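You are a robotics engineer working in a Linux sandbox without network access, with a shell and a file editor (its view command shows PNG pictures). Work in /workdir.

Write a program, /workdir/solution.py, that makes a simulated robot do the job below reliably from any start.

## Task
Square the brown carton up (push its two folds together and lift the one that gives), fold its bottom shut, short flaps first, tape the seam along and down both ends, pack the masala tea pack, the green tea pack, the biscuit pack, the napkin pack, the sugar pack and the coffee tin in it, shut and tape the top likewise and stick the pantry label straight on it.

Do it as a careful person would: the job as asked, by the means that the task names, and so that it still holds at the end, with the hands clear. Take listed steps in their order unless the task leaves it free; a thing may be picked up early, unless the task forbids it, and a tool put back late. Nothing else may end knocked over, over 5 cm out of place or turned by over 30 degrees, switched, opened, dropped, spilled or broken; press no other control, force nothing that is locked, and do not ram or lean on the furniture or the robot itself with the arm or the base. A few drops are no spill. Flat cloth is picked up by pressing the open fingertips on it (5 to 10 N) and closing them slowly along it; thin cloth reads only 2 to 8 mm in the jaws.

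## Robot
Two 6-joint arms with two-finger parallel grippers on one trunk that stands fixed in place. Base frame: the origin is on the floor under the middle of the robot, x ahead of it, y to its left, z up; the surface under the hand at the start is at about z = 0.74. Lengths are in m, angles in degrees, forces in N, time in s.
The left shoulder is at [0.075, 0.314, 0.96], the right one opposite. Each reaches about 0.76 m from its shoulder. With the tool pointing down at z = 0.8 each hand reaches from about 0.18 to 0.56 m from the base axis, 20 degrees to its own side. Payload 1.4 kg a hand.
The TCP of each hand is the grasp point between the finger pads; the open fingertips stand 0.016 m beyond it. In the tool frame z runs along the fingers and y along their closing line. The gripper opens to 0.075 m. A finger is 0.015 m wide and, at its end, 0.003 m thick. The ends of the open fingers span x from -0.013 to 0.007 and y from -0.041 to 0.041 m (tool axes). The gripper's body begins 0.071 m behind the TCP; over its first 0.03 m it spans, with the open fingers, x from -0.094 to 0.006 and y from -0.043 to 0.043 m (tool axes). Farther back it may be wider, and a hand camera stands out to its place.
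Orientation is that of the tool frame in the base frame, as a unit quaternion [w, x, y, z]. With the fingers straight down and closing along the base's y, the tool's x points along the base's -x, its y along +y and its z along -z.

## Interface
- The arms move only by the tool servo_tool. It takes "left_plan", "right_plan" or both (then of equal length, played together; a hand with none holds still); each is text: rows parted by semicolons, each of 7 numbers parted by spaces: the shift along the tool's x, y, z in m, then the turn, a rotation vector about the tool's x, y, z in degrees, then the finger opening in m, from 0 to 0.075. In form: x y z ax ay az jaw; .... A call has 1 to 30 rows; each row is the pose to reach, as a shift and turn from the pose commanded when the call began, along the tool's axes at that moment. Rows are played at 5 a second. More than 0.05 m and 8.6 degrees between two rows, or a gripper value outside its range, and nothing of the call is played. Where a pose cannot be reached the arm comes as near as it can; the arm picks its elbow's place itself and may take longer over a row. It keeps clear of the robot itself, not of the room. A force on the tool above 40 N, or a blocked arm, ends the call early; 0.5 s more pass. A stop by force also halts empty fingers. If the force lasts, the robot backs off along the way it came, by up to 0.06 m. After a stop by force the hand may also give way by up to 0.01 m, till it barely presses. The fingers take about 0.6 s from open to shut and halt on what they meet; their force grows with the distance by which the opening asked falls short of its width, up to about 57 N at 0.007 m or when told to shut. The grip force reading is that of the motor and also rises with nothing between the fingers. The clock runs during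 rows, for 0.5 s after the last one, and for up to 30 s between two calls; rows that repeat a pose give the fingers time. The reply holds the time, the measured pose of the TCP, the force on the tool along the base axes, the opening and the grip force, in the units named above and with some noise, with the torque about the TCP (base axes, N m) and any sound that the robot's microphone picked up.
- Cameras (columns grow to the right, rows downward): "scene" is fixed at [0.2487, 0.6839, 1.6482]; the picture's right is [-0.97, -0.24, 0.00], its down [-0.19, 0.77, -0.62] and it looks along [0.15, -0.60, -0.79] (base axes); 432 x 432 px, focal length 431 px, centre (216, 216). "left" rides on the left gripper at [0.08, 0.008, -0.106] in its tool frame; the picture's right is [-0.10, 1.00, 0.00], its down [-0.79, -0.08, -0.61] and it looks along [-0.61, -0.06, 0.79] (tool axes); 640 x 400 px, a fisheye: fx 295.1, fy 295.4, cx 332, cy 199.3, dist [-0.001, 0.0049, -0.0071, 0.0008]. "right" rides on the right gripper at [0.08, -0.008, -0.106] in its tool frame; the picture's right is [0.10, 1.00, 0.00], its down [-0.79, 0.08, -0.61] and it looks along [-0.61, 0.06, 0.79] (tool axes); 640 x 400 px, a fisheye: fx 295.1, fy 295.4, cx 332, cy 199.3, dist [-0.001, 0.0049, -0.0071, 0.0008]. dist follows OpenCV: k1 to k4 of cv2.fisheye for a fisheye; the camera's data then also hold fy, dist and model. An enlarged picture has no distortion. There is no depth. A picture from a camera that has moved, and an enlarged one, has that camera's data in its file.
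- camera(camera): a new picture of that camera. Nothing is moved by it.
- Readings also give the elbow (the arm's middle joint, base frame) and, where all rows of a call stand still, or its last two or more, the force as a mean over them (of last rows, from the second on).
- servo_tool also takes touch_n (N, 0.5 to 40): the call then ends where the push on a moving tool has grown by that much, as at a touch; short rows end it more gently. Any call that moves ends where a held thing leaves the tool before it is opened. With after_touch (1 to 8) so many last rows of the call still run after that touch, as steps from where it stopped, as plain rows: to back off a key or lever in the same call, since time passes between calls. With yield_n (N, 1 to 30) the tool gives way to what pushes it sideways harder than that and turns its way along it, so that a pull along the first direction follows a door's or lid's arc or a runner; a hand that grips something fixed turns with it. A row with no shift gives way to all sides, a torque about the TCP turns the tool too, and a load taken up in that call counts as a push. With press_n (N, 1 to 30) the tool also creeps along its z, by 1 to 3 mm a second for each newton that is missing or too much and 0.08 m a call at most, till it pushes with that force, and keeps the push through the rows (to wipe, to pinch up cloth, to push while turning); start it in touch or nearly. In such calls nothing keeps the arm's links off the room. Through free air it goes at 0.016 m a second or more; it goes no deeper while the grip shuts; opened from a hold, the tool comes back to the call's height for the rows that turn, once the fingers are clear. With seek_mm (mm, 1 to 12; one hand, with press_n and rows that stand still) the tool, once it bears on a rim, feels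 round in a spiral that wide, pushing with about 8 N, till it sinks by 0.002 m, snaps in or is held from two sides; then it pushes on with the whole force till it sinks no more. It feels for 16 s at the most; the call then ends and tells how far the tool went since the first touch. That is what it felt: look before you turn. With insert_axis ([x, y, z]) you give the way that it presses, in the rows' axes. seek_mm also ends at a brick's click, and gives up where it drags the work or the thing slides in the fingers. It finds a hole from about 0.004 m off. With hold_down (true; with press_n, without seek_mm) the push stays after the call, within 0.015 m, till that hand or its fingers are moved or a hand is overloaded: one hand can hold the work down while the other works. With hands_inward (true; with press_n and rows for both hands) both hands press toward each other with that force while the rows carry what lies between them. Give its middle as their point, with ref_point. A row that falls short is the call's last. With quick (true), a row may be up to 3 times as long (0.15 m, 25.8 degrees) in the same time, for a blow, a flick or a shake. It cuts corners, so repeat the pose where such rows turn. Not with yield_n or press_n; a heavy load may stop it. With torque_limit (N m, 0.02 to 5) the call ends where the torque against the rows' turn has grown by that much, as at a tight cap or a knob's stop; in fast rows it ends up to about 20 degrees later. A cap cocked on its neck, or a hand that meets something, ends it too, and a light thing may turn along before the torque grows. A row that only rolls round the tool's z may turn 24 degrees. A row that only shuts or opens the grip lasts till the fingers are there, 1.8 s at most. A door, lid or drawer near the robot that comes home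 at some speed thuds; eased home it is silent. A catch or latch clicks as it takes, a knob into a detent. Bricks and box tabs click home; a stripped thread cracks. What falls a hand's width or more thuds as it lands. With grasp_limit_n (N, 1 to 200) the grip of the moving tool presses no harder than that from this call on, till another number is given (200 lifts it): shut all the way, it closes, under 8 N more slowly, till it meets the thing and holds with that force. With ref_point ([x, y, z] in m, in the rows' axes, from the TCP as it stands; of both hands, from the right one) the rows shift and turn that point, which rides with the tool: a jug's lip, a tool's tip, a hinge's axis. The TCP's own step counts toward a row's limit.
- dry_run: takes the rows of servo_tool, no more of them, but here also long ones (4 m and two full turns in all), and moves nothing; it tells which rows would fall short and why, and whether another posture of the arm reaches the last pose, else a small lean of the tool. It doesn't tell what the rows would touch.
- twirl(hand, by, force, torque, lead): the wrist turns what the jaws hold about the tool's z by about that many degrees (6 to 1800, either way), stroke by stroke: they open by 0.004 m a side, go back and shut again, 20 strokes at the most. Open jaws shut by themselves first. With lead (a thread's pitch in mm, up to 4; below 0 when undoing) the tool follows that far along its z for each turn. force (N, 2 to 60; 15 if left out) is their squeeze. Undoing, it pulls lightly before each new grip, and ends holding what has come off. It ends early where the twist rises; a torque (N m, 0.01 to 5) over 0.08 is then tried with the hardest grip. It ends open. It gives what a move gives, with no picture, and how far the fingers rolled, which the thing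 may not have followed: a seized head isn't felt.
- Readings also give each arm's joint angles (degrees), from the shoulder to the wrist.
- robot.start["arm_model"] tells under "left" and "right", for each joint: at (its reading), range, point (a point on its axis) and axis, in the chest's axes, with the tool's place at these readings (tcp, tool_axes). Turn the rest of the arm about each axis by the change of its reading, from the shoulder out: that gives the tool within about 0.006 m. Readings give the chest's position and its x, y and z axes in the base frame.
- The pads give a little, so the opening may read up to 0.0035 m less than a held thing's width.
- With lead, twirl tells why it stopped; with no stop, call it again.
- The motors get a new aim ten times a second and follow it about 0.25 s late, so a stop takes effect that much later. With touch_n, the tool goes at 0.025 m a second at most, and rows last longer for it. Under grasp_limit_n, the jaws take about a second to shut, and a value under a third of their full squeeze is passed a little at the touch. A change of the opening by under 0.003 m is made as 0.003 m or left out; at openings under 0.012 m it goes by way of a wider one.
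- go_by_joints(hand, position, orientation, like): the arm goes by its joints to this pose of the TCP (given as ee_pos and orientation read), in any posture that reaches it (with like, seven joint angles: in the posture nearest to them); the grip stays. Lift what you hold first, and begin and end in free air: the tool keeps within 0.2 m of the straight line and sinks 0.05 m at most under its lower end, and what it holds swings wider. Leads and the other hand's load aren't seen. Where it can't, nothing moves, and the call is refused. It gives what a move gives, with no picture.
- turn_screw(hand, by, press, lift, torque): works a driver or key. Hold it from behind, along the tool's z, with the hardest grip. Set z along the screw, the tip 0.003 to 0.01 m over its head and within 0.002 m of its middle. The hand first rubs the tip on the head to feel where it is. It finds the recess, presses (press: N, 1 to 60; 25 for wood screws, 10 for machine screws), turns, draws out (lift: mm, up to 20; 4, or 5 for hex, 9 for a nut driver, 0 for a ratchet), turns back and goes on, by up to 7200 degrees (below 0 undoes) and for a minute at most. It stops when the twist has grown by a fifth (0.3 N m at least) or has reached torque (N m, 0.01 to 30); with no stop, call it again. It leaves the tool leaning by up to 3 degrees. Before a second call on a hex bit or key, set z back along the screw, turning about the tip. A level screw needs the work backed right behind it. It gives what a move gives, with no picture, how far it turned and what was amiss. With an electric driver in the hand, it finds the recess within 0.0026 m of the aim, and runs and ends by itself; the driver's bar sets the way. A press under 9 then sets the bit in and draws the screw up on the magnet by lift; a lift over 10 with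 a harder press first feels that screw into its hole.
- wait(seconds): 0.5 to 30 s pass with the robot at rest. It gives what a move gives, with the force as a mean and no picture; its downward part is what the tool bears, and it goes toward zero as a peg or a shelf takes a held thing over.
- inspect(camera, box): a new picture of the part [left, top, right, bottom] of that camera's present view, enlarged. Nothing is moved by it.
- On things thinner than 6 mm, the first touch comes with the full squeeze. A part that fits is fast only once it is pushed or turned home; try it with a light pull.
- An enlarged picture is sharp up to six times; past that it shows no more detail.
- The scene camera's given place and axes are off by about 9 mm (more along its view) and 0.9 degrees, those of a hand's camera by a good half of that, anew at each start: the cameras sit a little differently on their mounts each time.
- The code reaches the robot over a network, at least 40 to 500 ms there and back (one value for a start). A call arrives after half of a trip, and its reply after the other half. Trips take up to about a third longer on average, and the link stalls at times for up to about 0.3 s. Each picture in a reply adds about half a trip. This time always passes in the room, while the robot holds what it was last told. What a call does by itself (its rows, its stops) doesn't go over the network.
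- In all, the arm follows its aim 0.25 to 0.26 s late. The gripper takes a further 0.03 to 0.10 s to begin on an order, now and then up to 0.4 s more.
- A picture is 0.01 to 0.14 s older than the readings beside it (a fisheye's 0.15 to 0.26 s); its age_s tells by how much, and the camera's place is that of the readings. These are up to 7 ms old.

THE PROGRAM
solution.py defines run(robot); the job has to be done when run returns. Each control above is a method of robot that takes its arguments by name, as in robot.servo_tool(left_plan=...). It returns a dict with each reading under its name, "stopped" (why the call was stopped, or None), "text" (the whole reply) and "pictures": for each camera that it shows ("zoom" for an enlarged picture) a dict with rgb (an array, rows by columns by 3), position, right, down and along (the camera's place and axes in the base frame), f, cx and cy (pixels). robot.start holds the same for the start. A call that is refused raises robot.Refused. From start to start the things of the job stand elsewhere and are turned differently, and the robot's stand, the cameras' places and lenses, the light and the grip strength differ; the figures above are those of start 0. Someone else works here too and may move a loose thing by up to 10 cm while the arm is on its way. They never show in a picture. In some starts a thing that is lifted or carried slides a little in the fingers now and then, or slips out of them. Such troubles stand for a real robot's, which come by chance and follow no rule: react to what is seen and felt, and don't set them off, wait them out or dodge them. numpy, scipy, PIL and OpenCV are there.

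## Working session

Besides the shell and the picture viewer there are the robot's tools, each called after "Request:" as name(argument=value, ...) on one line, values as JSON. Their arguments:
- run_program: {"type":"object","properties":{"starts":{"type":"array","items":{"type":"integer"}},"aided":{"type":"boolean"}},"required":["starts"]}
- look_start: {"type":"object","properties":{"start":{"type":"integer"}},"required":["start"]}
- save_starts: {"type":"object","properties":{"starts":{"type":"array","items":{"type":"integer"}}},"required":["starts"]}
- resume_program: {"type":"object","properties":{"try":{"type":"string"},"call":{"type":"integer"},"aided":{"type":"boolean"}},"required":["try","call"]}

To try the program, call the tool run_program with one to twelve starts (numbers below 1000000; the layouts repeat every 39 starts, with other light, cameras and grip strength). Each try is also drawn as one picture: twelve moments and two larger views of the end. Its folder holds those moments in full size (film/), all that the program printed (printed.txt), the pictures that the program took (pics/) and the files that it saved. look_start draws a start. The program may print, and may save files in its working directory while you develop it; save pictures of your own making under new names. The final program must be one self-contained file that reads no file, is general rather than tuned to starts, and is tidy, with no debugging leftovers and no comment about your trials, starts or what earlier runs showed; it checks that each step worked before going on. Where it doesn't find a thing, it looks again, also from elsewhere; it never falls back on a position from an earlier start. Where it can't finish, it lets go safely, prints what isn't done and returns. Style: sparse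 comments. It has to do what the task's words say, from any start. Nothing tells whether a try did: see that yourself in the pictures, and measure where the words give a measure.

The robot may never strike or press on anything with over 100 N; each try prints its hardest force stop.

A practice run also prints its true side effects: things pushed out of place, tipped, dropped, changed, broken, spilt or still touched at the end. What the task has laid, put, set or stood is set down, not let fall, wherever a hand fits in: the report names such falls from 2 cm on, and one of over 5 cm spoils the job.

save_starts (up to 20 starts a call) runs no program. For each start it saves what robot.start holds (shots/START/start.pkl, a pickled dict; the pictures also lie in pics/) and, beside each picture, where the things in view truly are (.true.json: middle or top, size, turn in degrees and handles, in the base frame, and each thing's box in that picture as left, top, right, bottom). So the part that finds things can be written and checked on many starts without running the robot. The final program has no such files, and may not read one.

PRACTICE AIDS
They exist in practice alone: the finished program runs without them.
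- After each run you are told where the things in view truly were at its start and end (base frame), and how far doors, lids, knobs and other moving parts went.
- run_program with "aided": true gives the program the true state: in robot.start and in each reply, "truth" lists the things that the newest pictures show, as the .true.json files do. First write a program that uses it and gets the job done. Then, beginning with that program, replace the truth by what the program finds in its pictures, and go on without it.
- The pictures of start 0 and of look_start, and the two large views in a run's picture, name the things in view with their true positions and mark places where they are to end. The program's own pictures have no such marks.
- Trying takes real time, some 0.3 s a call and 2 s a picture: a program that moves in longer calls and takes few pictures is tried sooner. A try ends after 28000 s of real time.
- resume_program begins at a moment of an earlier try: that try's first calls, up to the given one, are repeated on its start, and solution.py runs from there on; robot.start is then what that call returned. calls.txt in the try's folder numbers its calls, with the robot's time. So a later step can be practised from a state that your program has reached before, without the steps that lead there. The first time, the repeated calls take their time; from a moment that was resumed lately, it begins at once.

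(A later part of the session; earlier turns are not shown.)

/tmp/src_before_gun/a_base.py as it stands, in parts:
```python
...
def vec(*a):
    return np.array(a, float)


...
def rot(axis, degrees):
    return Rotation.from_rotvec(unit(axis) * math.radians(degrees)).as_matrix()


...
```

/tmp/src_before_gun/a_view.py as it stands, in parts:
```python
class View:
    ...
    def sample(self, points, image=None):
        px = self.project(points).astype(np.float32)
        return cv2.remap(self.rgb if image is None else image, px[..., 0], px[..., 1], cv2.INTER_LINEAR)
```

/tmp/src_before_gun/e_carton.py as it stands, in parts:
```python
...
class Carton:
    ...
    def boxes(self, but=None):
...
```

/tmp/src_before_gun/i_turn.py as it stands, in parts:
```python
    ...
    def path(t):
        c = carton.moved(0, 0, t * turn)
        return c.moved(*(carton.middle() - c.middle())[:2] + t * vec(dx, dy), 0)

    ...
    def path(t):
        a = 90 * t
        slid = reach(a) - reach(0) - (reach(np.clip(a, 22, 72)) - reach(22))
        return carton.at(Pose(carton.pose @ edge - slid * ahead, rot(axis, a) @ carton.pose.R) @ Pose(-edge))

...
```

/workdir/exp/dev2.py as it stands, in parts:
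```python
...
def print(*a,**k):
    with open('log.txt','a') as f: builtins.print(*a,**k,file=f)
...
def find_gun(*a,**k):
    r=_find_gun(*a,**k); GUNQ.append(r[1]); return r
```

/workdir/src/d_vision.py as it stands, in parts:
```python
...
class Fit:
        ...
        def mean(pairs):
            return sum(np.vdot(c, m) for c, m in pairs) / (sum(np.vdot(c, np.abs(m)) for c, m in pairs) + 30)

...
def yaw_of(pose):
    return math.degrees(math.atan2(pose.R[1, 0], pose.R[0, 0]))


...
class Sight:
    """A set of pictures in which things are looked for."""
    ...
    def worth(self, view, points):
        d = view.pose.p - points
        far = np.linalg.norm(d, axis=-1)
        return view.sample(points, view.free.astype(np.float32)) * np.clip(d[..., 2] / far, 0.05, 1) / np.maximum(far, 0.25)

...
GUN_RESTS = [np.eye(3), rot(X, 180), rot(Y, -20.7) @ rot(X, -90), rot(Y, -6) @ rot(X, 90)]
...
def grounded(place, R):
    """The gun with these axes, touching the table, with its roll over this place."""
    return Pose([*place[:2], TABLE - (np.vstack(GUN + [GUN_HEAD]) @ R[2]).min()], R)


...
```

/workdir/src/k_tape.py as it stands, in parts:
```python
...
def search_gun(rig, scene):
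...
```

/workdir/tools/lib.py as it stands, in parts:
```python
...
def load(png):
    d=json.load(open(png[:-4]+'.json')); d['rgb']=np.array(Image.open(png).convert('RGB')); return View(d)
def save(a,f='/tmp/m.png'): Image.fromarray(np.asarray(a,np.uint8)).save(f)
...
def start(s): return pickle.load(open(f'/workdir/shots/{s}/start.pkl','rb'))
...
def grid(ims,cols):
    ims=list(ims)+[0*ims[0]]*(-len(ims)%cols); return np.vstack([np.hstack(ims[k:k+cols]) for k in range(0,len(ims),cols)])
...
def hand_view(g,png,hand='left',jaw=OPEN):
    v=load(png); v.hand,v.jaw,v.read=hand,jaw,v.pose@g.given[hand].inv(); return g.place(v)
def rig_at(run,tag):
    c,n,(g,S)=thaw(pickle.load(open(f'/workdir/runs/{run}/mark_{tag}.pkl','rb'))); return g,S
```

```bash
cd /workdir; awk '$1>=425 && $1<=432' runs/111_start121/trace.txt | cut -c1-120; echo; awk '$1>=676 && $1<=706' runs/111_start161/trace.txt | cut -c1-120; ls runs/111_start161/pics | sed -n '150,175p'; grep -n "" runs/111_start161/calls.txt | sed -n '683,690p' | cut -c1-200; tail -5 runs/111_start163/log.txt | cut -c1-200; cat tools/t_gunfind.py
```

```text
425 t867 grasp_gun>travel r[475,-562,860]F[4,-3,0]w75 M [0.405, -0.028, 0.877] rv [-8, 89, 7] th 90 lb=91
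427 t869 draw_gun>grasp_gun r[475,-563,828]F[0,0,0]w60 M [0.405, -0.028, 0.877] rv [-8, 89, 7] th 90 lb=91
428 t870 grasp_gun>settle r[476,-563,824]F[3,-4,0]w60 M [0.405, -0.028, 0.877] rv [-8, 89, 7] th 90 lb=91
429 t871 draw_gun>grasp_gun r[477,-561,781]F[0,-1,0]w60 M [0.405, -0.028, 0.877] rv [-8, 89, 7] th 90 lb=91
430 t872 grasp_gun>settle r[477,-561,778]F[2,-3,-1]w60 M [0.405, -0.028, 0.877] rv [-8, 89, 7] th 90 lb=91
431 t873 draw_gun>grasp_gun r[476,-560,778]F[0,-1,1]w40 M [0.405, -0.028, 0.877] rv [-8, 89, 7] th 90 lb=91
432 t876 draw_gun>grasp_gun r[477,-560,861]F[-1,2,-1]w60 M [0.405, -0.028, 0.877] rv [-8, 89, 7] th 90 lb=91

676 t1380 grasp_gun>travel r[394,-635,846]F[-3,4,0]w75 M [0.358, -0.034, 0.875] rv [125, 5, -125] th 90 rb=90
678 t1381 draw_gun>grasp_gun r[404,-648,810]F[0,0,1]w60 M [0.358, -0.034, 0.875] rv [125, 5, -125] th 90 rb=90
679 t1382 grasp_gun>settle r[403,-648,801]F[-1,2,0]w60 M [0.358, -0.034, 0.875] rv [125, 5, -125] th 90 rb=90
680 t1383 grasp_gun>settle r[406,-650,804]F[-2,3,0]w60 M [0.358, -0.034, 0.875] rv [125, 5, -125] th 90 rb=90
681 t1384 draw_gun>grasp_gun r[407,-650,760]F[-5,4,1]w60 M [0.358, -0.034, 0.875] rv [125, 5, -125] th 90 rb=90
682 t1385 grasp_gun>settle r[405,-651,759]F[1,0,1]w60 M [0.358, -0.034, 0.875] rv [125, 5, -125] th 90 rb=90
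683 t1387 draw_gun>grasp_gun r[406,-651,759]F[0,0,1]w22 M [0.358, -0.034, 0.875] rv [125, 5, -125] th 90 rb=90
684 t1393 recover_gun>draw_gun r[388,-558,812]F[0,1,0]w22 M [0.357, -0.033, 0.876] rv [126, 3, -124] th 90 rb=90
685 t1396 draw_gun>release_gun r[306,-552,823]F[2,-1,-4]w75 M [0.357, -0.033, 0.877] rv [125, 4, -125] th 90 rb=90
686 t1402 rest>travel r[309,-460,1007]F[2,-3,1]w75 M [0.357, -0.033, 0.875] rv [125, 4, -125] th 90 lb=91 rb=90
687 t1406 look_round>travel r[399,20,1082]F[-5,-5,-5]w75 M [0.357, -0.033, 0.875] rv [125, 5, -125] th 90 bb=90 fb=90 lb
689 t1410 look_round>travel r[232,-239,1020]F[2,2,3]w75 M [0.357, -0.033, 0.876] rv [125, 4, -125] th 90 bb=90 fb=90 lb=
691 t1413 look_round>travel r[240,-431,1089]F[-2,2,-4]w75 M [0.357, -0.033, 0.875] rv [125, 5, -126] th 90 lb=91 rb=90
693 t1416 look_round>travel r[308,-459,1012]F[-1,1,0]w75 M [0.357, -0.033, 0.875] rv [125, 4, -125] th 90 lb=91 rb=90
695 t1421 grasp_gun>travel r[345,-602,845]F[-1,1,0]w75 M [0.357, -0.033, 0.876] rv [125, 5, -125] th 90 rb=90
697 t1422 draw_gun>grasp_gun r[350,-612,806]F[-1,3,0]w60 M [0.358, -0.034, 0.875] rv [125, 5, -125] th 90 rb=90
698 t1423 grasp_gun>settle r[354,-615,803]F[-2,3,0]w60 M [0.358, -0.034, 0.875] rv [125, 5, -125] th 90 rb=90
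699 t1424 draw_gun>grasp_gun r[355,-618,761]F[2,-1,2]w60 M [0.358, -0.034, 0.875] rv [125, 5, -125] th 90 rb=90
700 t1425 grasp_gun>settle r[355,-616,758]F[2,-2,2]w60 M [0.358, -0.034, 0.875] rv [125, 5, -125] th 90 rb=90
701 t1427 draw_gun>grasp_gun r[352,-615,758]F[0,0,1]w22 M [0.358, -0.034, 0.875] rv [125, 5, -125] th 90 rb=90
702 t1431 recover_gun>draw_gun r[402,-552,773]F[0,-2,-2]w22 M [0.357, -0.033, 0.876] rv [126, 3, -124] th 90 rb=90
703 t1434 recover_gun>draw_gun r[383,-555,815]F[0,1,-3]w22 M [0.357, -0.033, 0.876] rv [126, 3, -124] th 90 rb=90
704 t1437 draw_gun>release_gun r[300,-569,823]F[1,1,-3]w72 M [0.357, -0.033, 0.877] rv [125, 4, -125] th 90 rb=90
705 t1440 rest>travel r[307,-459,1008]F[0,-1,0]w75 M [0.357, -0.033, 0.875] rv [125, 4, -125] th 90 lb=91 rb=90
706 t1445 look_round>travel r[399,20,1081]F[-3,-3,-4]w75 M [0.357, -0.033, 0.875] rv [125, 5, -125] th 90 bb=90 fb=90 lb
302_left.png
303_right.json
303_right.png
317_left.json
317_left.png
318_right.json
318_right.png
332_left.json
332_left.png
333_right.json
333_right.png
348_left.json
348_left.png
349_right.json
349_right.png
362_left.json
362_left.png
363_right.json
363_right.png
376_left.json
376_left.png
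377_right.json
377_right.png
386_left.json
386_left.png
387_right.json
683:683 1386.8 s servo_tool
684:684 1393.4 s servo_tool
685:685 1396.0 s servo_tool
686:686 1401.7 s servo_tool
687:687 1406.5 s servo_tool
688:688 1406.6 s camera
689:689 1409.5 s servo_tool
690:690 1409.6 s camera
Trying again to tape the bottom from one end: the tape gun was not found.
t966 c456 see_carton q0.91 at [0.354, -0.032, 0.876] yaw 10.5 err [-9, -1, 0] 1.3 skew 0.0/-0.8 [89, 90, 87, 87] bb=90 fb=90 lb=91 rb=91 
Trying again to tape the bottom from one end: the tape gun was not found.
t1017 c478 see_carton q0.90 at [0.357, -0.034, 0.876] yaw 10.3 err [-6, -3, 0] 1.0 skew 0.0/-0.8 [89, 90, 87, 87] bb=90 fb=90 lb=91 rb=91 
[('w', "r=f(*a,**k); s=hasattr(a[0],'robot') and _safe(say)(r,*a,**k"), ('search_gun', "scene.gun = scene.sure('tape gun', found)"), ('sure', "raise Failed(f'the {name} was not found')")] Failed('the 
import sys,time; sys.path.insert(0,'/workdir/tools')
from lib import *; import lib
def pics(run,lo,hand='right'): return [f for f in sorted(glob.glob(f'runs/{run}/pics/*_{hand}.png'),key=lambda f:int(f.split('/')[-1].split('_')[0])) if int(f.split('/')[-1].split('_')[0])>=lo]
_s=search; Q=[]
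def search(*a,**k):
    r=_s(*a,**k); Q.append(f'{r[1]:.2f}@{yaw_of(r[0]):.0f}'); return r
lib.search=search
def state(P): return 'ABCD'[int(np.argmax([R[2]@P.R[2] for R in GUN_RESTS]))]
if __name__=='__main__':
  for run,tag,lo in (('109_start126','half2',1001),('109_start131','half',544),('109_start132','flaps',384)):
    g,S=rig_at(run,tag); s=Sight(g,[hand_view(g,f,'right') for f in pics(run,lo)[:4]]); Q.clear(); t=time.time()
    P,q=find_gun(s,S.boxes('gun'),fallen=True); print(run,state(P),P.p.round(3),round(yaw_of(P)),Q,round(time.time()-t,1),'holster',S.holster and (S.holster.p.round(2),round(yaw_of(S.holster))))
  for run in '109_start120 109_start130 109_start140 106_start97 106_start105 106_start110 106_start115'.split():
    g,views,pts,T=stocked(run); _,S=rig_at(run,'stock'); s=Sight(g,[views[7+k] for k in (2,4,5,6)]); Q.clear()
    P,q=find_gun(s,S.boxes('gun'),fallen=True); print(run,state(P),off(P,S.gun),Q)
```

View /workdir/runs/111_start163/film.png

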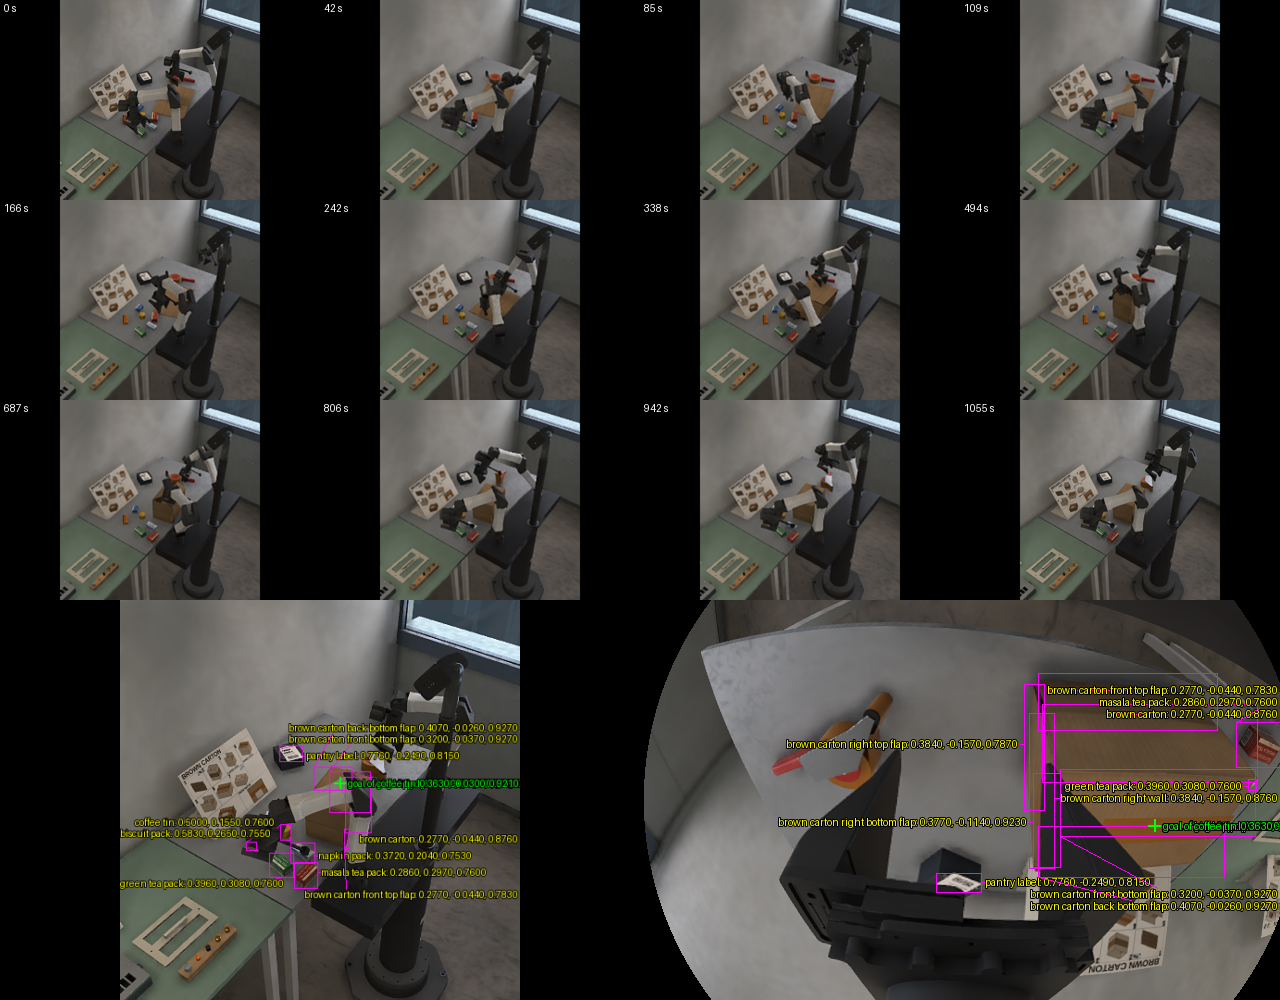

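```bash
cd /workdir; sed -n '/^def grid/,/^def [a-z]*(/p;/^def save/,/^$/p;/^def hand_view/,/^$/p;/^def rig_at/,/^$/p' tools/lib.py | head -50; ls runs/111_start163/pics/*right.png | tail -10; ls runs/111_start126/pics/*right.png | tail -10; grep -h "gun" runs/111_start163/printed.txt | head
```

```text
def save(a,f='/tmp/m.png'): Image.fromarray(np.asarray(a,np.uint8)).save(f)
def lastrun(): return sorted(glob.glob('/workdir/runs/*'))[-1]
def truths(s):
    T={}
    for c in ['scene','right','left']:
        for t in json.load(open(f'/workdir/shots/{s}/pics/000_{c}.true.json'))['things']: T[t['name']]=t
    return T
def start(s): return pickle.load(open(f'/workdir/shots/{s}/start.pkl','rb'))
S0=start(0)
ARM={h:Arm(S0['arm_model'][h],np.array(S0['chest position'])) for h in HANDS}
ITEMS=['masala tea pack','green tea pack','biscuit pack','napkin pack','sugar pack','coffee tin']
def carton0(s):
    T=truths(s)
    if 'brown carton' in T: c=T['brown carton']; return Pose([*c['centre'][:2],TABLE],rot(Z,c['yaw']+90))
    for n,off in (('left wall',(0,.04)),('back wall',(0,-.17))):
        t=T.get('brown carton '+n)
        if t:
            R=rot(Z,math.degrees(math.atan2(-t['axis'][1],-t['axis'][0]))); return Pose(vec(*t['centre'][:2],TABLE)-R@vec(*off,0),R)
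def surveyed(run):
    """offline rig, calibrated views, seen points, truth"""
    S,pics,T=pickle.load(open(f'/workdir/runs/{run}/survey.pkl','rb'))
    class Rb: start=S
    g=_Rig(Rb); views=[]
    for h,p,jaw in pics[:14]:
        v=View(p); v.hand,v.jaw,v.read=h,jaw,v.pose@g.given[h].inv(); views.append(g.place(v))
    f=f'/workdir/runs/{run}/calib.pkl'
    if os.path.exists(f):
        z,m,pts=pickle.load(open(f,'rb'))
        for h in HANDS: g.arm[h].zero=z[h]; g.mount[h]=Pose(*m[h])
        for v in views: g.place(v)
    else:
        pts=calibrate(g,views); pickle.dump(({h:g.arm[h].zero for h in HANDS},{h:(g.mount[h].p,g.mount[h].R) for h in HANDS},pts),open(f,'wb'))
    return g,views,pts,T
def boxlines(im,v,P,half,col=(255,0,255),k=1):
    c=np.array(list(itertools.product((-1,1),repeat=3)))*half
    for i,j in itertools.combinations(range(8),2):
        if (c[i]!=c[j]).sum()==1: cv2.polylines(im,[np.round((v.project(P@np.linspace(c[i],c[j],8))+.5)*k*8-4).astype(np.int32)],False,col,1,cv2.LINE_AA,3)
def grid(ims,cols):
def grid(ims,cols):
    ims=list(ims)+[0*ims[0]]*(-len(ims)%cols); return np.vstack([np.hstack(ims[k:k+cols]) for k in range(0,len(ims),cols)])
    ims=list(ims)+[0*ims[0]]*(-len(ims)%cols); return np.vstack([np.hstack(ims[k:k+cols]) for k in range(0,len(ims),cols)])
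import builtins; print=builtins.print
import builtins; print=builtins.print
np.set_printoptions(suppress=True,linewidth=200,precision=3)
np.set_printoptions(suppress=True,linewidth=200,precision=3)
BaseRig=_Rig
BaseRig=_Rig
def stocked(run):
def stocked(run):
    """offline rig, calibrated views, points, truth from either kind of survey"""
runs/111_start163/pics/524_right.png
runs/111_start163/pics/526_right.png
runs/111_start163/pics/531_right.png
runs/111_start163/pics/535_right.png
runs/111_start163/pics/537_right.png
runs/111_start163/pics/539_right.png
runs/111_start163/pics/541_right.png
runs/111_start163/pics/543_right.png
runs/111_start163/pics/547_right.png
runs/111_start163/pics/549_right.png
runs/111_start126/pics/521_right.png
runs/111_start126/pics/523_right.png
runs/111_start126/pics/528_right.png
runs/111_start126/pics/532_right.png
runs/111_start126/pics/534_right.png
runs/111_start126/pics/536_right.png
runs/111_start126/pics/539_right.png
runs/111_start126/pics/541_right.png
runs/111_start126/pics/544_right.png
runs/111_start126/pics/546_right.png
FAILED strip1 Failed('the tape gun was not found')
```

```bash
cd /workdir; python3 - <<'E'
import sys; sys.path.insert(0,'tools')
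from lib import *
ims=[np.array(Image.open(f'runs/111_start163/pics/{k}_right.png').convert('RGB')) for k in (537,539,541,547)]+[np.array(Image.open(f'runs/111_start126/pics/{k}_right.png').convert('RGB')) for k in (534,536,539,544)]
save(grid([cv2.resize(i,(480,300),interpolation=cv2.INTER_AREA) for i in ims],4))
E
```

```text
(no output)
```

View /tmp/m.png

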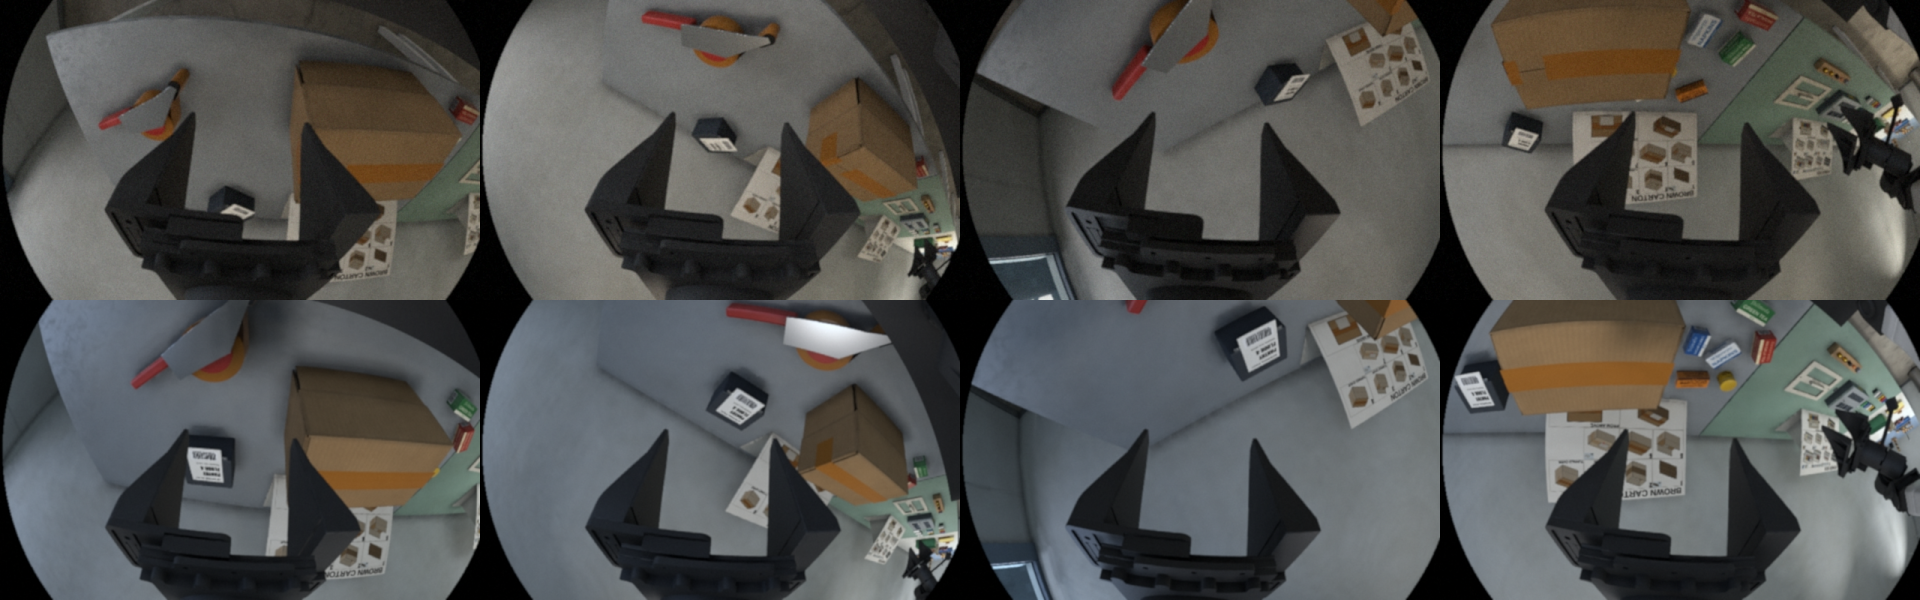

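```bash
cd /workdir; sed -n '1,/^GUN = /p' src/d_vision.py; sed -n '/^class Arm/,/^def /p' src/a_base.py | grep -n "def \|range" ; python3 -c "
import pickle;S=pickle.load(open('shots/0/start.pkl','rb'));m=S['arm_model']['right'];print([j['range'] for j in m['joints']] if 'joints' in m else m)"; cat tools/t_recover.py
```

```text
# Colours are (log red/green, log blue/green) against the table's grey: two ends of a range and its width.
TINTS = {'grey': ((0.03, -0.04), (-0.04, 0.06), 0.07), 'card': ((0.2, -0.27), (0.32, -0.47), 0.08),
         'red': ((0.35, -0.14), (1.3, -0.12), 0.17), 'green': ((-0.2, -0.25), (-0.7, -0.55), 0.11),
         'orange': ((0.42, -0.58), (0.58, -1.2), 0.09), 'yellow': ((0.18, -0.62), (0.26, -1.4), 0.08),
         'blue': ((-0.16, 0.22), (-0.6, 0.55), 0.1)}
CORNERS = np.array(list(itertools.product((-1, 1), repeat=3)), float)
TABLETOP = np.stack(np.meshgrid(np.arange(0.14, 0.92, 0.005), np.arange(-0.76, 0.56, 0.005), [0.0], indexing='ij'), -1)[:, :, 0]


def table_colour(views):
    """The median colour of the bare table in these pictures."""
    points = TABLETOP[24:100:2, 50:230:2] + TABLE * Z
    colours = np.vstack([v.sample(points)[v.sample(points, v.free.astype(np.uint8)) > 0] for v in views]).astype(float)
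    return np.median(colours[np.ptp(colours, axis=1) < 0.3 * colours.max(1)], axis=0)


class Patch(View):
    """Part of a hand's picture, sorted by colour: round a point without distortion, or on given points."""

    def __init__(self, view, grey, centre=None, radius=None, size=128, points=None):
        if points is None:
            d = centre - view.pose.p
            R, spread = frame(d, x=view.pose.R[:, 0]), min(radius / math.sqrt(max(d @ d - radius ** 2, 1e-6)), 2.0)
            super().__init__(dict(rgb=view.rgb, position=view.pose.p, along=R[:, 2], right=R[:, 0], f=size / 2 / spread, cx=size / 2, cy=size / 2))
            points = view.pose.p + self.rays(np.stack(np.indices((size, size))[::-1], -1))
        self.rgb = view.sample(points, cv2.GaussianBlur(view.rgb, (0, 0), 0.6))
        self.free = view.sample(points, view.free.astype(np.float32)) > 0.99
        logs = np.log((self.rgb + 6.0) / (grey + 6.0))
        self.tint = logs[..., ::2] - logs[..., 1:2]
        self.light = logs[..., 1]
        self.dark = np.clip((-0.75 - logs.max(2)) / 0.2 + 0.5, 0, 1)
        plain = self.free & (self.like('grey') > 0.5) & (self.dark < 0.5)
        self.light = self.light - (np.clip(np.median(self.light[plain]), -0.3, 0.2) if plain.sum() > 200 else 0)
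        self.white = np.clip((self.light - 0.13) / 0.14, 0, 1) * (np.linalg.norm(self.tint, axis=2) < 0.3)
        self.cream = self.white * np.clip((self.tint[..., 0] - self.tint[..., 1] - 0.035) / 0.03, 0, 1) * np.clip((0.42 - self.light) / 0.1, 0, 1)
        self.table = self.like('grey') * (1 - self.white) * np.clip((self.light + 0.6) / 0.3, 0, 1)

    def like(self, *names):
        """For each pixel, from 0 to 1, whether it has one of these colours."""
        total = 0
        for name in names:
            a, b, width = map(np.array, TINTS[name])
            t = np.clip((self.tint - a) @ (b - a) / ((b - a) @ (b - a)), 0, 1)
            total = np.maximum(total, np.clip(1.5 - np.linalg.norm(self.tint - a - t[..., None] * (b - a), axis=2) / width, 0, 1))
        return total

    def cover(self, parts):
        mask = np.zeros(self.free.shape, np.uint8)
        for part in parts:
            cv2.fillConvexPoly(mask, cv2.convexHull(np.clip(self.project(part) * 16, -1e5, 1e5).astype(np.int32)), 1, shift=4)
        return mask


def climb(score, x, step, finest=0.05):
    """Pattern search for the highest score."""
    x, step, best, size = np.array(x, float), np.array(step, float), score(x), 1.0
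    random = np.random.default_rng(0)
    while size > finest:
        before = best
        for d in np.vstack([np.eye(len(x)), random.normal(size=(len(x), len(x))) * 0.6]) * step * size:
            for sign in (1, -1):
                moved = False
                while (s := score(x + sign * d)) > best:
                    x, best, moved = x + sign * d, s, True
                if moved:
                    break
        size *= 0.5 if best <= before + 1e-4 * abs(before) else 0.9
    return x, best


class Fit:
    """Moves a shape of convex parts till it covers the most evidence (+1 for the thing, -1 against it, 0 unknown).
    With a doubt, only the first part minds evidence against it that is stronger than that."""

    def __init__(self, patches, evidence, shape, starts, step, prior=None, doubt=None):
        maps = [(evidence(p) * p.free).astype(np.float32) for p in patches]
        area = sum(p.cover(shape(starts[0])).sum() for p in patches) + 1.0
        layers = [(p, m, None) for p, m in zip(patches, maps)]
        if doubt:
            layers = [layer for p, m, _ in layers for layer in ((p, np.maximum(m, -doubt), None), (p, np.minimum(m + doubt, 0), 1))]

        def score(x):
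            parts = shape(x)
            return sum(np.vdot(p.cover(parts[:n]), m) for p, m, n in layers) / area - (prior(x) if prior else 0)

        def mean(pairs):
            return sum(np.vdot(c, m) for c, m in pairs) / (sum(np.vdot(c, np.abs(m)) for c, m in pairs) + 30)

        starts = sorted(starts, key=score, reverse=True)[:3]
        rough = max((climb(score, x, step, 0.4) for x in starts), key=lambda r: r[1])[0]
        self.x = climb(score, rough, np.array(step) / 2, 0.07)[0]
        parts = shape(self.x)
        rings = [cv2.dilate(c, np.ones((9, 9), np.uint8)) - cv2.dilate(c, np.ones((3, 3), np.uint8)) for c in (p.cover(parts) for p in patches)]
        self.inside = mean([(p.cover(parts[:n]), m) for p, m, n in layers])
        self.quality = (self.inside - mean(list(zip(rings, maps)))) / 2


def flat(x, z):
    return Pose([x[0], x[1], z], rot(Z, x[2]))


def yaw_of(pose):
    return math.degrees(math.atan2(pose.R[1, 0], pose.R[0, 0]))


def box_of(pose, part):
    return pose @ Pose((part.max(0) + part.min(0)) / 2), np.ptp(part, axis=0) / 2


def drum(radius, low, high, centre=(0, 0)):
    return np.array([(centre[0] + radius * cosd(a), centre[1] + radius * sind(a), z) for a in range(0, 360, 20) for z in (low, high)])


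def block(low, high):
    return (vec(*low) + high) / 2 + CORNERS * (vec(*high) - low) / 2


class Sight:
    """A set of pictures in which things are looked for."""

    def __init__(self, rig, views):
        self.views, self.grey = views, rig.grey
        self.levels = {}

    def blank(self, parts):
        """Leaves out of the pictures what these convex shapes hide."""
        for view, part in itertools.product(self.views, parts):
            hull = cv2.convexHull(view.project(np.linspace(part[:, None], part[None], 5).reshape(-1, 3)).astype(np.int32))
            view.free = cv2.fillConvexPoly(view.free.astype(np.uint8), hull, 0) > 0

    def worth(self, view, points):
        d = view.pose.p - points
        far = np.linalg.norm(d, axis=-1)
        return view.sample(points, view.free.astype(np.float32)) * np.clip(d[..., 2] / far, 0.05, 1) / np.maximum(far, 0.25)

    def patches(self, centre, radius, size=128, most=4):
        points = centre + 0.5 * radius * CORNERS[None] * (1, 1, 0.3)
        worth = [(w > 0).mean() ** 2 * w.mean() for w in (self.worth(v, points) for v in self.views)]
        chosen = [self.views[k] for k in np.argsort(worth)[::-1][:most] if worth[k] >= 0.2 * max(worth)]
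        return [Patch(v, self.grey[v.hand], centre, radius, size) for v in chosen]

    def plan(self, z, measure):
        """A map of the table at this height with the mean, over the pictures, of what the measure gives."""
        if z not in self.levels:
            points = TABLETOP + z * Z
            self.levels[z] = [(Patch(v, self.grey[v.hand], points=points), self.worth(v, points) ** 2) for v in self.views]
        return sum(measure(p) * w for p, w in self.levels[z]) / (sum(w for _, w in self.levels[z]) + 0.3)


def peaks(plan, width, count=3, least=0.3):
    """The places of the strongest blobs of about this size."""
    plan = cv2.GaussianBlur(plan, (0, 0), width / 0.005) - 0.8 * cv2.GaussianBlur(plan, (0, 0), 2.5 * width / 0.005)
    found = []
    for _ in range(count):
        at = TABLETOP.reshape(-1, 3)[plan.argmax()]
        if found and plan.max() < least * found[0][1]:
            break
        found.append((at[:2], plan.max()))
        plan = plan * (np.linalg.norm(TABLETOP - at, axis=2) > 3 * width)
    return [at for at, _ in found]


def outside(boxes, margin=0.0):
    """The cells of the table's map that lie under none of these boxes."""
    taken = np.zeros(TABLETOP.shape[:2], np.uint8)
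    for pose, half in boxes:
        cells = (pose @ (CORNERS * (half + margin)) - TABLETOP[0, 0])[:, 1::-1] / 0.005
        cv2.fillConvexPoly(taken, cv2.convexHull(np.round(cells * 8).astype(np.int32)), 1, shift=3)
    return taken == 0


def search(sight, evidence, shape, places, yaws, z, radius, size=128, step=0.01, doubt=None):
    """The best fit of a shape that rests on the table, from any of these places and turns."""
    fits = [Fit(sight.patches(vec(*at[:2], z), radius, size), evidence, lambda x: [flat(x, z) @ part for part in shape],
                [vec(*at[:2], yaw) for yaw in yaws], (step, step, 10), doubt=doubt) for at in places]
    best = max(fits, key=lambda f: f.quality)
    return flat(best.x, z), best.quality


TIN = 'coffee tin'
GOODS = {'masala tea pack': ('red', vec(0.085, 0.046, 0.040)), 'green tea pack': ('green', vec(0.085, 0.046, 0.040)),
         'biscuit pack': ('orange', vec(0.090, 0.040, 0.030)), TIN: ('yellow', vec(0.050, 0.050, 0.041)),
         'sugar pack': ('blue', vec(0.062, 0.042, 0.034)), 'napkin pack': ('blue', vec(0.088, 0.050, 0.026))}
LABEL_HEIGHT, ROLLER = 0.815, vec(0.1045, -0.058, 0)
GUN = [drum(0.053, -0.024, 0.024), block((-0.19, -0.039, -0.015), (-0.062, -0.015, 0.015))]
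6:    def __init__(self, model, chest):
8:        self.lo, self.hi = np.array(model['range'], float)[self.USED].T
21:    def misread(self, q):
28:    def true(self, read):
32:    def read(self, true):
37:    def solve(self, pose):
56:    def within(self, q, margin):
59:    def margin(self, *poses):
62:    def nearest(self, pose):
66:    def chain(self, q):
81:    def forward(self, q):
86:    def give(self, pose, direction):
91:    def balls(self, q, shape):
98:    def braced(self, pose, loads):
108:def finger_points(jaw):
{'at': [43.25, 15.52, 0.0, 82.07, 82.59, 90.07, 43.0], 'range': [[-148.0, 173.0], [-88.0, 118.0], [0.0, 0.0], [2.0, 175.0], [-88.0, 88.0], [2.0, 178.0], [-118.0, 118.0]], 'point': [[0.06, -0.3, -0.0409], [0.0746, -0.2863, 0.0], [0.0746, -0.2863, 0.0], [0.126, -0.2379, 0.2544], [0.3087, -0.0661, 0.2815], [0.3373, -0.0392, 0.2074], [0.3085, -0.0663, 0.1722]], 'axis': [[0.0, 0.0, 1.0], [-0.6851, 0.7284, 0.0], [0.0, 0.0, 0.0], [-0.6851, 0.7284, 0.0], [-0.6851, 0.7284, 0.0], [-0.7284, -0.6851, 0.003], [-0.0013, -0.003, -1.0]], 'slides': [False, False, False, False, False, False, False], 'tcp': [0.2643, -0.0669, 0.0412], 'tool_axes': [[-1.0, -0.0043, 0.0014], [-0.0043, 1.0, -0.003], [-0.0013, -0.003, -1.0]]}
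import sys,time; sys.path.insert(0,'/workdir/tools')
from lib import *; import lib
def state(P): return 'ABCD'[int(np.argmax([R[2]@P.R[2] for R in GUN_RESTS]))]
runs=[f.split('/')[-2] for f in sorted(glob.glob('runs/10[469]_*/mark_half.pkl'))]
bad=0
for seed in range(int(sys.argv[1]),int(sys.argv[2])):
    rng=np.random.default_rng(seed); run=runs[seed%len(runs)]; g,S=rig_at(run,'half')
    while True:
        t=rng.random(); p=(1-t)*S.holster.p[:2]+t*vec(S.bench.p[0],-.3)+rng.normal(size=2)*.05+(.04,-.04)
        k=rng.integers(4); G=grounded(p,rot(Z,(1-t)*30+t*100+rng.normal()*50)@GUN_RESTS[k])
        if gap(np.c_[G@GUN_BALLS[:,:3],GUN_BALLS[:,3]],S.boxes('gun'))>0 and p[0]>S.low[0]+.02: break
    S.gun=G; s=f'{seed} {run[4:]} {state(G)}{np.round(G.p[:2],2)}{yaw_of(G):.0f}:'; t0=time.time(); ok=False
    try:
        for _ in range(10):
            if np.linalg.norm(S.gun.p-S.holster.p)<.04 and angle(S.gun.R,S.holster.R)<20: ok=True; break
            r=plan_recovery(g,S)
            if r is None:
                top=S.gun@vec(-.14,-.027,0)+.014*Z; way=.08*unit((vec(.38,-.4,0)-top)*(1,1,0))
                if fingertip_on(g,'right',[top,top+way],S.boxes('gun')+[box_of(S.gun,GUN_HEAD)]) is None: raise Failed()
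                a,b=top-S.gun.p,top+way-S.gun.p; R=rot(Z,math.degrees(math.atan2(b[1],b[0])-math.atan2(a[1],a[0]))); S.gun=Pose(top+way-R@a,R@S.gun.R); s+=' pull'; continue
            grip,_,goal,tip=r; E=gun_path(goal,goal,90*np.sign(tip))[-1]
            S.gun=grounded(E.p+rng.normal(size=3)*(.015 if tip else .003),rot(Z,yaw_of(E)+rng.normal()*(10 if tip else 2))@GUN_RESTS['ABCD'.index(state(E))]); s+=' '+state(S.gun)
    except Failed as e: s+=' FAILED'
    bad+=not ok
    if not ok or len(sys.argv)>3: print(s,np.round(S.gun.p[:2],2),round(yaw_of(S.gun)),'holster',np.round(S.holster.p[:2],2),round(yaw_of(S.holster)),round(time.time()-t0),flush=True)
print('bad',bad)
```

```bash
cd /workdir; sed -n '1,/^def see_sheet/p' src/f_scene.py | head -150
```

```text
def find_placard(points):
    """A box round the leaning board at the back, from the points seen on it."""
    points = points[(points[:, 2] > 0.79) & (points[:, 2] < 1.02) & (points[:, 0] > 0.5) & (points[:, 0] < 1.0) & (np.abs(points[:, 1] - 0.05) < 0.42)]
    if len(points) < 20:
        return []
    terms = np.c_[np.ones(len(points)), points[:, 1:] - (0, TABLE)]
    plane = least_squares(lambda c: (terms @ c - points[:, 0]) / 0.003, (np.median(points[:, 0]) - 0.06, 0, 0.4), loss='cauchy').x
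    on = points[np.abs(terms @ plane - points[:, 0]) < 0.008]
    y = np.percentile(on[:, 1], (2, 98)).mean()
    foot = Pose([plane[0] + plane[1] * y, y, TABLE], frame(vec(plane[2], 0, 1), y=vec(plane[1], 1, 0)))
    return [box_of(foot, block((0, -0.225, 0), (0.1, 0.225, 0.3)))]


class Scene:
    """Where the things on the table are."""

    def __init__(self, rig, views, points):
        sight = Sight(rig, views)
        self.fixed, self.goods, self.carton, self.creased = find_placard(points), {}, None, []
        self.sheet, self.label, self.found, self.sight = None, None, None, sight
        self.gun, self.gun_home, self.holster, self.grip = None, None, None, None
        self.sheet = self.sure('carton', find_sheet(sight))
        self.gun = self.sure('tape gun', find_gun(sight, self.boxes()))
        self.label = self.sure('label', find_label(sight))
        self.fixed.append(box_of(self.label, FEEDER))
        for name in GOODS:
            self.goods[name] = self.sure(name, find_good(sight, name, self.boxes()))
        corners = np.vstack([pose @ (CORNERS * half) for pose, half in self.boxes()[len(self.fixed):]])
        self.low, self.high = corners[:, :2].min(0), corners[:, :2].max(0)
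        bare = sight.plan(TABLE, lambda p: p.table)[30:90].mean(0) > 0.5
        self.high[1] = max(y for y, ok in zip(TABLETOP[0, :, 1], bare) if y < self.high[1] + (0.16 if ok else 0.0))
        self.low[0] = max(self.low[0], 0.19, find_edge(sight) + 0.012)

    @staticmethod
    def sure(name, found):
        if found[1] < 0.5:
            raise Failed(f'the {name} was not found')
        return found[0]

    def boxes(self, *but):
        boxes = list(self.fixed) + [(pose, GOODS[name][1] / 2) for name, pose in self.goods.items() if name not in but]
        if self.sheet is not None and 'carton' not in but:
            boxes.append(box_of(self.sheet, SHEET[0]))
        if self.carton is not None and 'carton' not in but:
            boxes += self.carton.boxes()
        if self.gun is not None and 'gun' not in but:
            boxes += [box_of(self.gun, part) for part in GUN + [GUN_HEAD]]
        if self.label is not None and 'label' not in but:
            boxes.append(box_of(self.label, LABEL))
        return boxes

    def on_sheet(self, point, margin=0.0):
        return self.sheet is not None and gap(np.r_[point[:2], TABLE, 0][None], [(box_of(self.sheet, SHEET[0])[0], vec(0.1355, 0.2115, 1))]) < -margin

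    def inland(self, points):
        """How far points lie within the part of the table that is known to bear things."""
        return np.minimum(points[..., :2] - self.low, self.high - points[..., :2]).min(-1)


def heading(arm, point):
    return math.degrees(math.atan2(point[1] - arm.base[1], point[0] - arm.base[0]))


def cramped_first(rig, scene, hands):
    return sorted(hands, key=lambda hand: min(rig.arm[hand].margin(rig.cmd[hand]), 20) + 1000 * min(rig.room(hand, rig.joints(hand), scene.boxes()), 0.03))


def rest(rig, scene, *hands):
    for hand in cramped_first(rig, scene, hands or HANDS):
        if np.linalg.norm(rig.cmd[hand].p - sided(hand, *SURVEY[-1]).p) > 0.01:
            rig.travel(hand, sided(hand, *SURVEY[-1]), scene.boxes(), jaw=OPEN if rig.load[hand] is None else None)


def meet(rig, scene, goals, jaw=0.0):
    """Both hands go to their poses, the first after the second has made way."""
    first, second = goals
    arm = rig.arm[first]
    if gap_between(arm.balls(arm.solve(goals[first])[0], rig.shape(first, OPEN)), rig.balls[second]) < 0.03:
        rest(rig, scene, second)
    for hand, goal in goals.items():
        rig.travel(hand, goal, scene.boxes(), jaw=jaw)


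def vantage(rig, hand, points, boxes, normal=None):
    """A free pose from which the hand's camera has these points in view, and faces their normal if one is given."""
    arm, mount, lens, s = rig.arm[hand], rig.mount[hand], rig.lens[hand], 1 if hand == 'left' else -1
    here, options = arm.solve(rig.cmd[hand])[0], []
    for swerve, tilt, roll, far in itertools.product((0, -15, 15, -30, -45), (25, 40, 55, 70), range(-60, 61, 30), (0.3, 0.36, 0.42, 0.48)):
        aim = leaned(heading(arm, points.mean(0)) + s * swerve, tilt, s * roll)
        pose = Pose(points.mean(0) - far * aim[:, 2] - aim @ rot(Y, 22) @ mount.p, aim @ rot(Y, 22))
        q, reach = arm.solve(pose)
        if reach > 8:
            seen = lens.sample(lens.pose @ (pose @ mount).inv() @ points[None], lens.free.astype(np.float32)).mean()
            seen += 0 if normal is None else min(-aim[:, 2] @ normal, 0.7)
            options.append((seen - 0.5 * far - abs(swerve) / 300 - np.abs(q - here).max() / 1500, q, pose))
    options.sort(key=lambda o: -o[0])
    return next((pose for _, q, pose in options if rig.room(hand, q, boxes, rig.shape(hand, OPEN)) > 0.03), sided(hand, *SURVEY[1]))


def overview(rig, scene, parts, hands=HANDS):
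    """Each hand takes a picture of these shapes from its own side."""
    points = np.vstack(parts)
    for hand in cramped_first(rig, scene, hands):
        rig.travel(hand, vantage(rig, hand, points, scene.boxes()), scene.boxes(), jaw=OPEN)
    return Sight(rig, [rig.look(hand) for hand in hands])


def see_carton(rig, scene, *others, **free):
    """Finds the carton about where it should be, or else in one of these other states."""
    for wider in (False, True):
        scene.sight = look_round(rig, scene) if wider else overview(rig, scene, scene.carton.outline())
        carton, quality = max((find_carton(scene.sight, guess, **free) for guess in (scene.carton, *others)), key=lambda f: f[1])
        if quality > 0.7:
            scene.carton = carton
            return carton
    raise Failed('the carton does not stand as it should')


def see_sheet(rig, scene):
```

```bash
cd /workdir; cat runs/111_start161/pics/303_right.json | head -c 400; echo; sed -n '/^def rig_at/,$p' tools/lib.py | head -30; grep -n "def hand_view" -A6 tools/lib.py; cat > tools/t_gunset.py <<'E'
import sys,time,re; sys.path.insert(0,'/workdir/tools')
from lib import *; import lib
from t_gunfind import pics,state
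def by_call(run):
    """call number -> picture file"""
    calls=[int(l.split()[0]) for l in open(f'runs/{run}/calls.txt') if l.split()[-1]=='camera']
    files=sorted([f for f in glob.glob(f'runs/{run}/pics/*.png') if not f.split('/')[-1].startswith('000_')],key=lambda f:int(f.split('/')[-1].split('_')[0]))
    return calls,files
if __name__=='__main__':
    for run in ('111_start161','111_start163'):
        c,f=by_call(run); print(len(c),len(f),c[:3],f[:3],c[-3:],f[-3:])
E
python3 tools/t_gunset.py
```

```text
{"position": [0.1363, -0.232, 1.1101], "right": [-0.0285, 0.7295, 0.6833], "down": [0.6194, -0.5237, 0.5849], "along": [0.7846, 0.44, -0.4369], "f": 295.1, "cx": 332.0, "cy": 199.3, "fy": 295.4, "dist": [-0.001, 0.0049, -0.0071, 0.0008], "model": "fisheye", "age_s": 0.196}
def rig_at(run,tag):
    c,n,(g,S)=thaw(pickle.load(open(f'/workdir/runs/{run}/mark_{tag}.pkl','rb'))); return g,S
58:def hand_view(g,png,hand='left',jaw=OPEN):
59-    v=load(png); v.hand,v.jaw,v.read=hand,jaw,v.pose@g.given[hand].inv(); return g.place(v)
60-def rig_at(run,tag):
61-    c,n,(g,S)=thaw(pickle.load(open(f'/workdir/runs/{run}/mark_{tag}.pkl','rb'))); return g,S
298 298 [4, 6, 8] ['runs/111_start161/pics/005_left.png', 'runs/111_start161/pics/008_left.png', 'runs/111_start161/pics/010_left.png'] [971, 973, 975] ['runs/111_start161/pics/1038_right.png', 'runs/111_start161/pics/1040_right.png', 'runs/111_start161/pics/1042_right.png']
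112 112 [4, 6, 8] ['runs/111_start163/pics/005_left.png', 'runs/111_start163/pics/008_left.png', 'runs/111_start163/pics/010_left.png'] [490, 493, 495] ['runs/111_start163/pics/543_right.png', 'runs/111_start163/pics/547_right.png', 'runs/111_start163/pics/549_right.png']
```

```bash
cd /workdir; cat > tools/t_gunset.py <<'E'
import sys,time,re; sys.path.insert(0,'/workdir/tools')
from lib import *; import lib
def state(P): return 'ABCD'[int(np.argmax([R[2]@P.R[2] for R in GUN_RESTS]))]
def by_call(run):
    calls=[int(l.split()[0]) for l in open(f'runs/{run}/calls.txt') if l.split()[-1]=='camera']
    files=sorted([f for f in glob.glob(f'runs/{run}/pics/*.png') if not f.split('/')[-1].startswith('000_')],key=lambda f:int(f.split('/')[-1].split('_')[0]))
    return list(zip(calls,files))
def cases():
    out=[]
    for d in sorted(glob.glob('runs/11[01]_start*')):
        run=d.split('/')[1]; last=None
        for l in open(d+'/log.txt'):
            m=re.match(r't\d+ c(\d+) search_gun.*truth \[(.*?)\] yaw (\S+) tilt (\S+)',l)
            if m:
                p=np.array(eval(m[2])); k={.769:0,.767:1,.789:2}.get(round(p[2],3))
                if k is None or (last is not None and np.linalg.norm(p-last)<.03): continue
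                last=p; out.append((run,int(m[1]),k,p,float(m[3])))
    return out+[('111_start163',495,1,None,None),('111_start126',None,1,vec(.291,-.336,.767),126)]
def views_of(run,call):
    g,S=rig_at(run,'flaps'); L=[(c,f) for c,f in by_call(run) if 'right' in f and (call is None or c<=call)]
    L=[x for x in L if x[0]>L[-1][0]-22][-8:]
    return g,S,[hand_view(g,f,'right') for c,f in L]
if __name__=='__main__':
    ims=[]
    for run,call,k,p,yaw in cases():
        if k!=1 or p is None: continue
        g,S,V=views_of(run,call); P,q=find_gun(Sight(g,V),S.boxes('gun'),near=grounded(p+(0,.03,0),rot(Z,yaw)@GUN_RESTS[1])); print(run,call,P.p,yaw_of(P),q)
        pts=P@np.stack(np.meshgrid(np.arange(-.2,.15,.001),np.arange(-.08,.07,.001),[-.027]),-1)[:,:,0]
        for v in sorted(V,key=lambda v:-Sight(g,V).worth(v,pts[::10,::10]).mean())[:2]:
            im=np.clip(v.sample(pts)*1.5,0,255).astype(np.uint8).copy(); im[::20,::20]=(0,255,0); im[80,200]=(0,0,255); ims.append(cv2.resize(im,None,fx=1.5,fy=1.5,interpolation=cv2.INTER_NEAREST))
    save(grid(ims,2))
E
python3 tools/t_gunset.py
```

```text
111_start161 552 [ 0.405 -0.525  0.767] 99.92194076914039 0.6898191
111_start161 694 [ 0.37  -0.492  0.767] 92.78941915293353 0.482451
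111_start126 None [ 0.255 -0.306  0.767] 125.39348802142011 0.74790895
```

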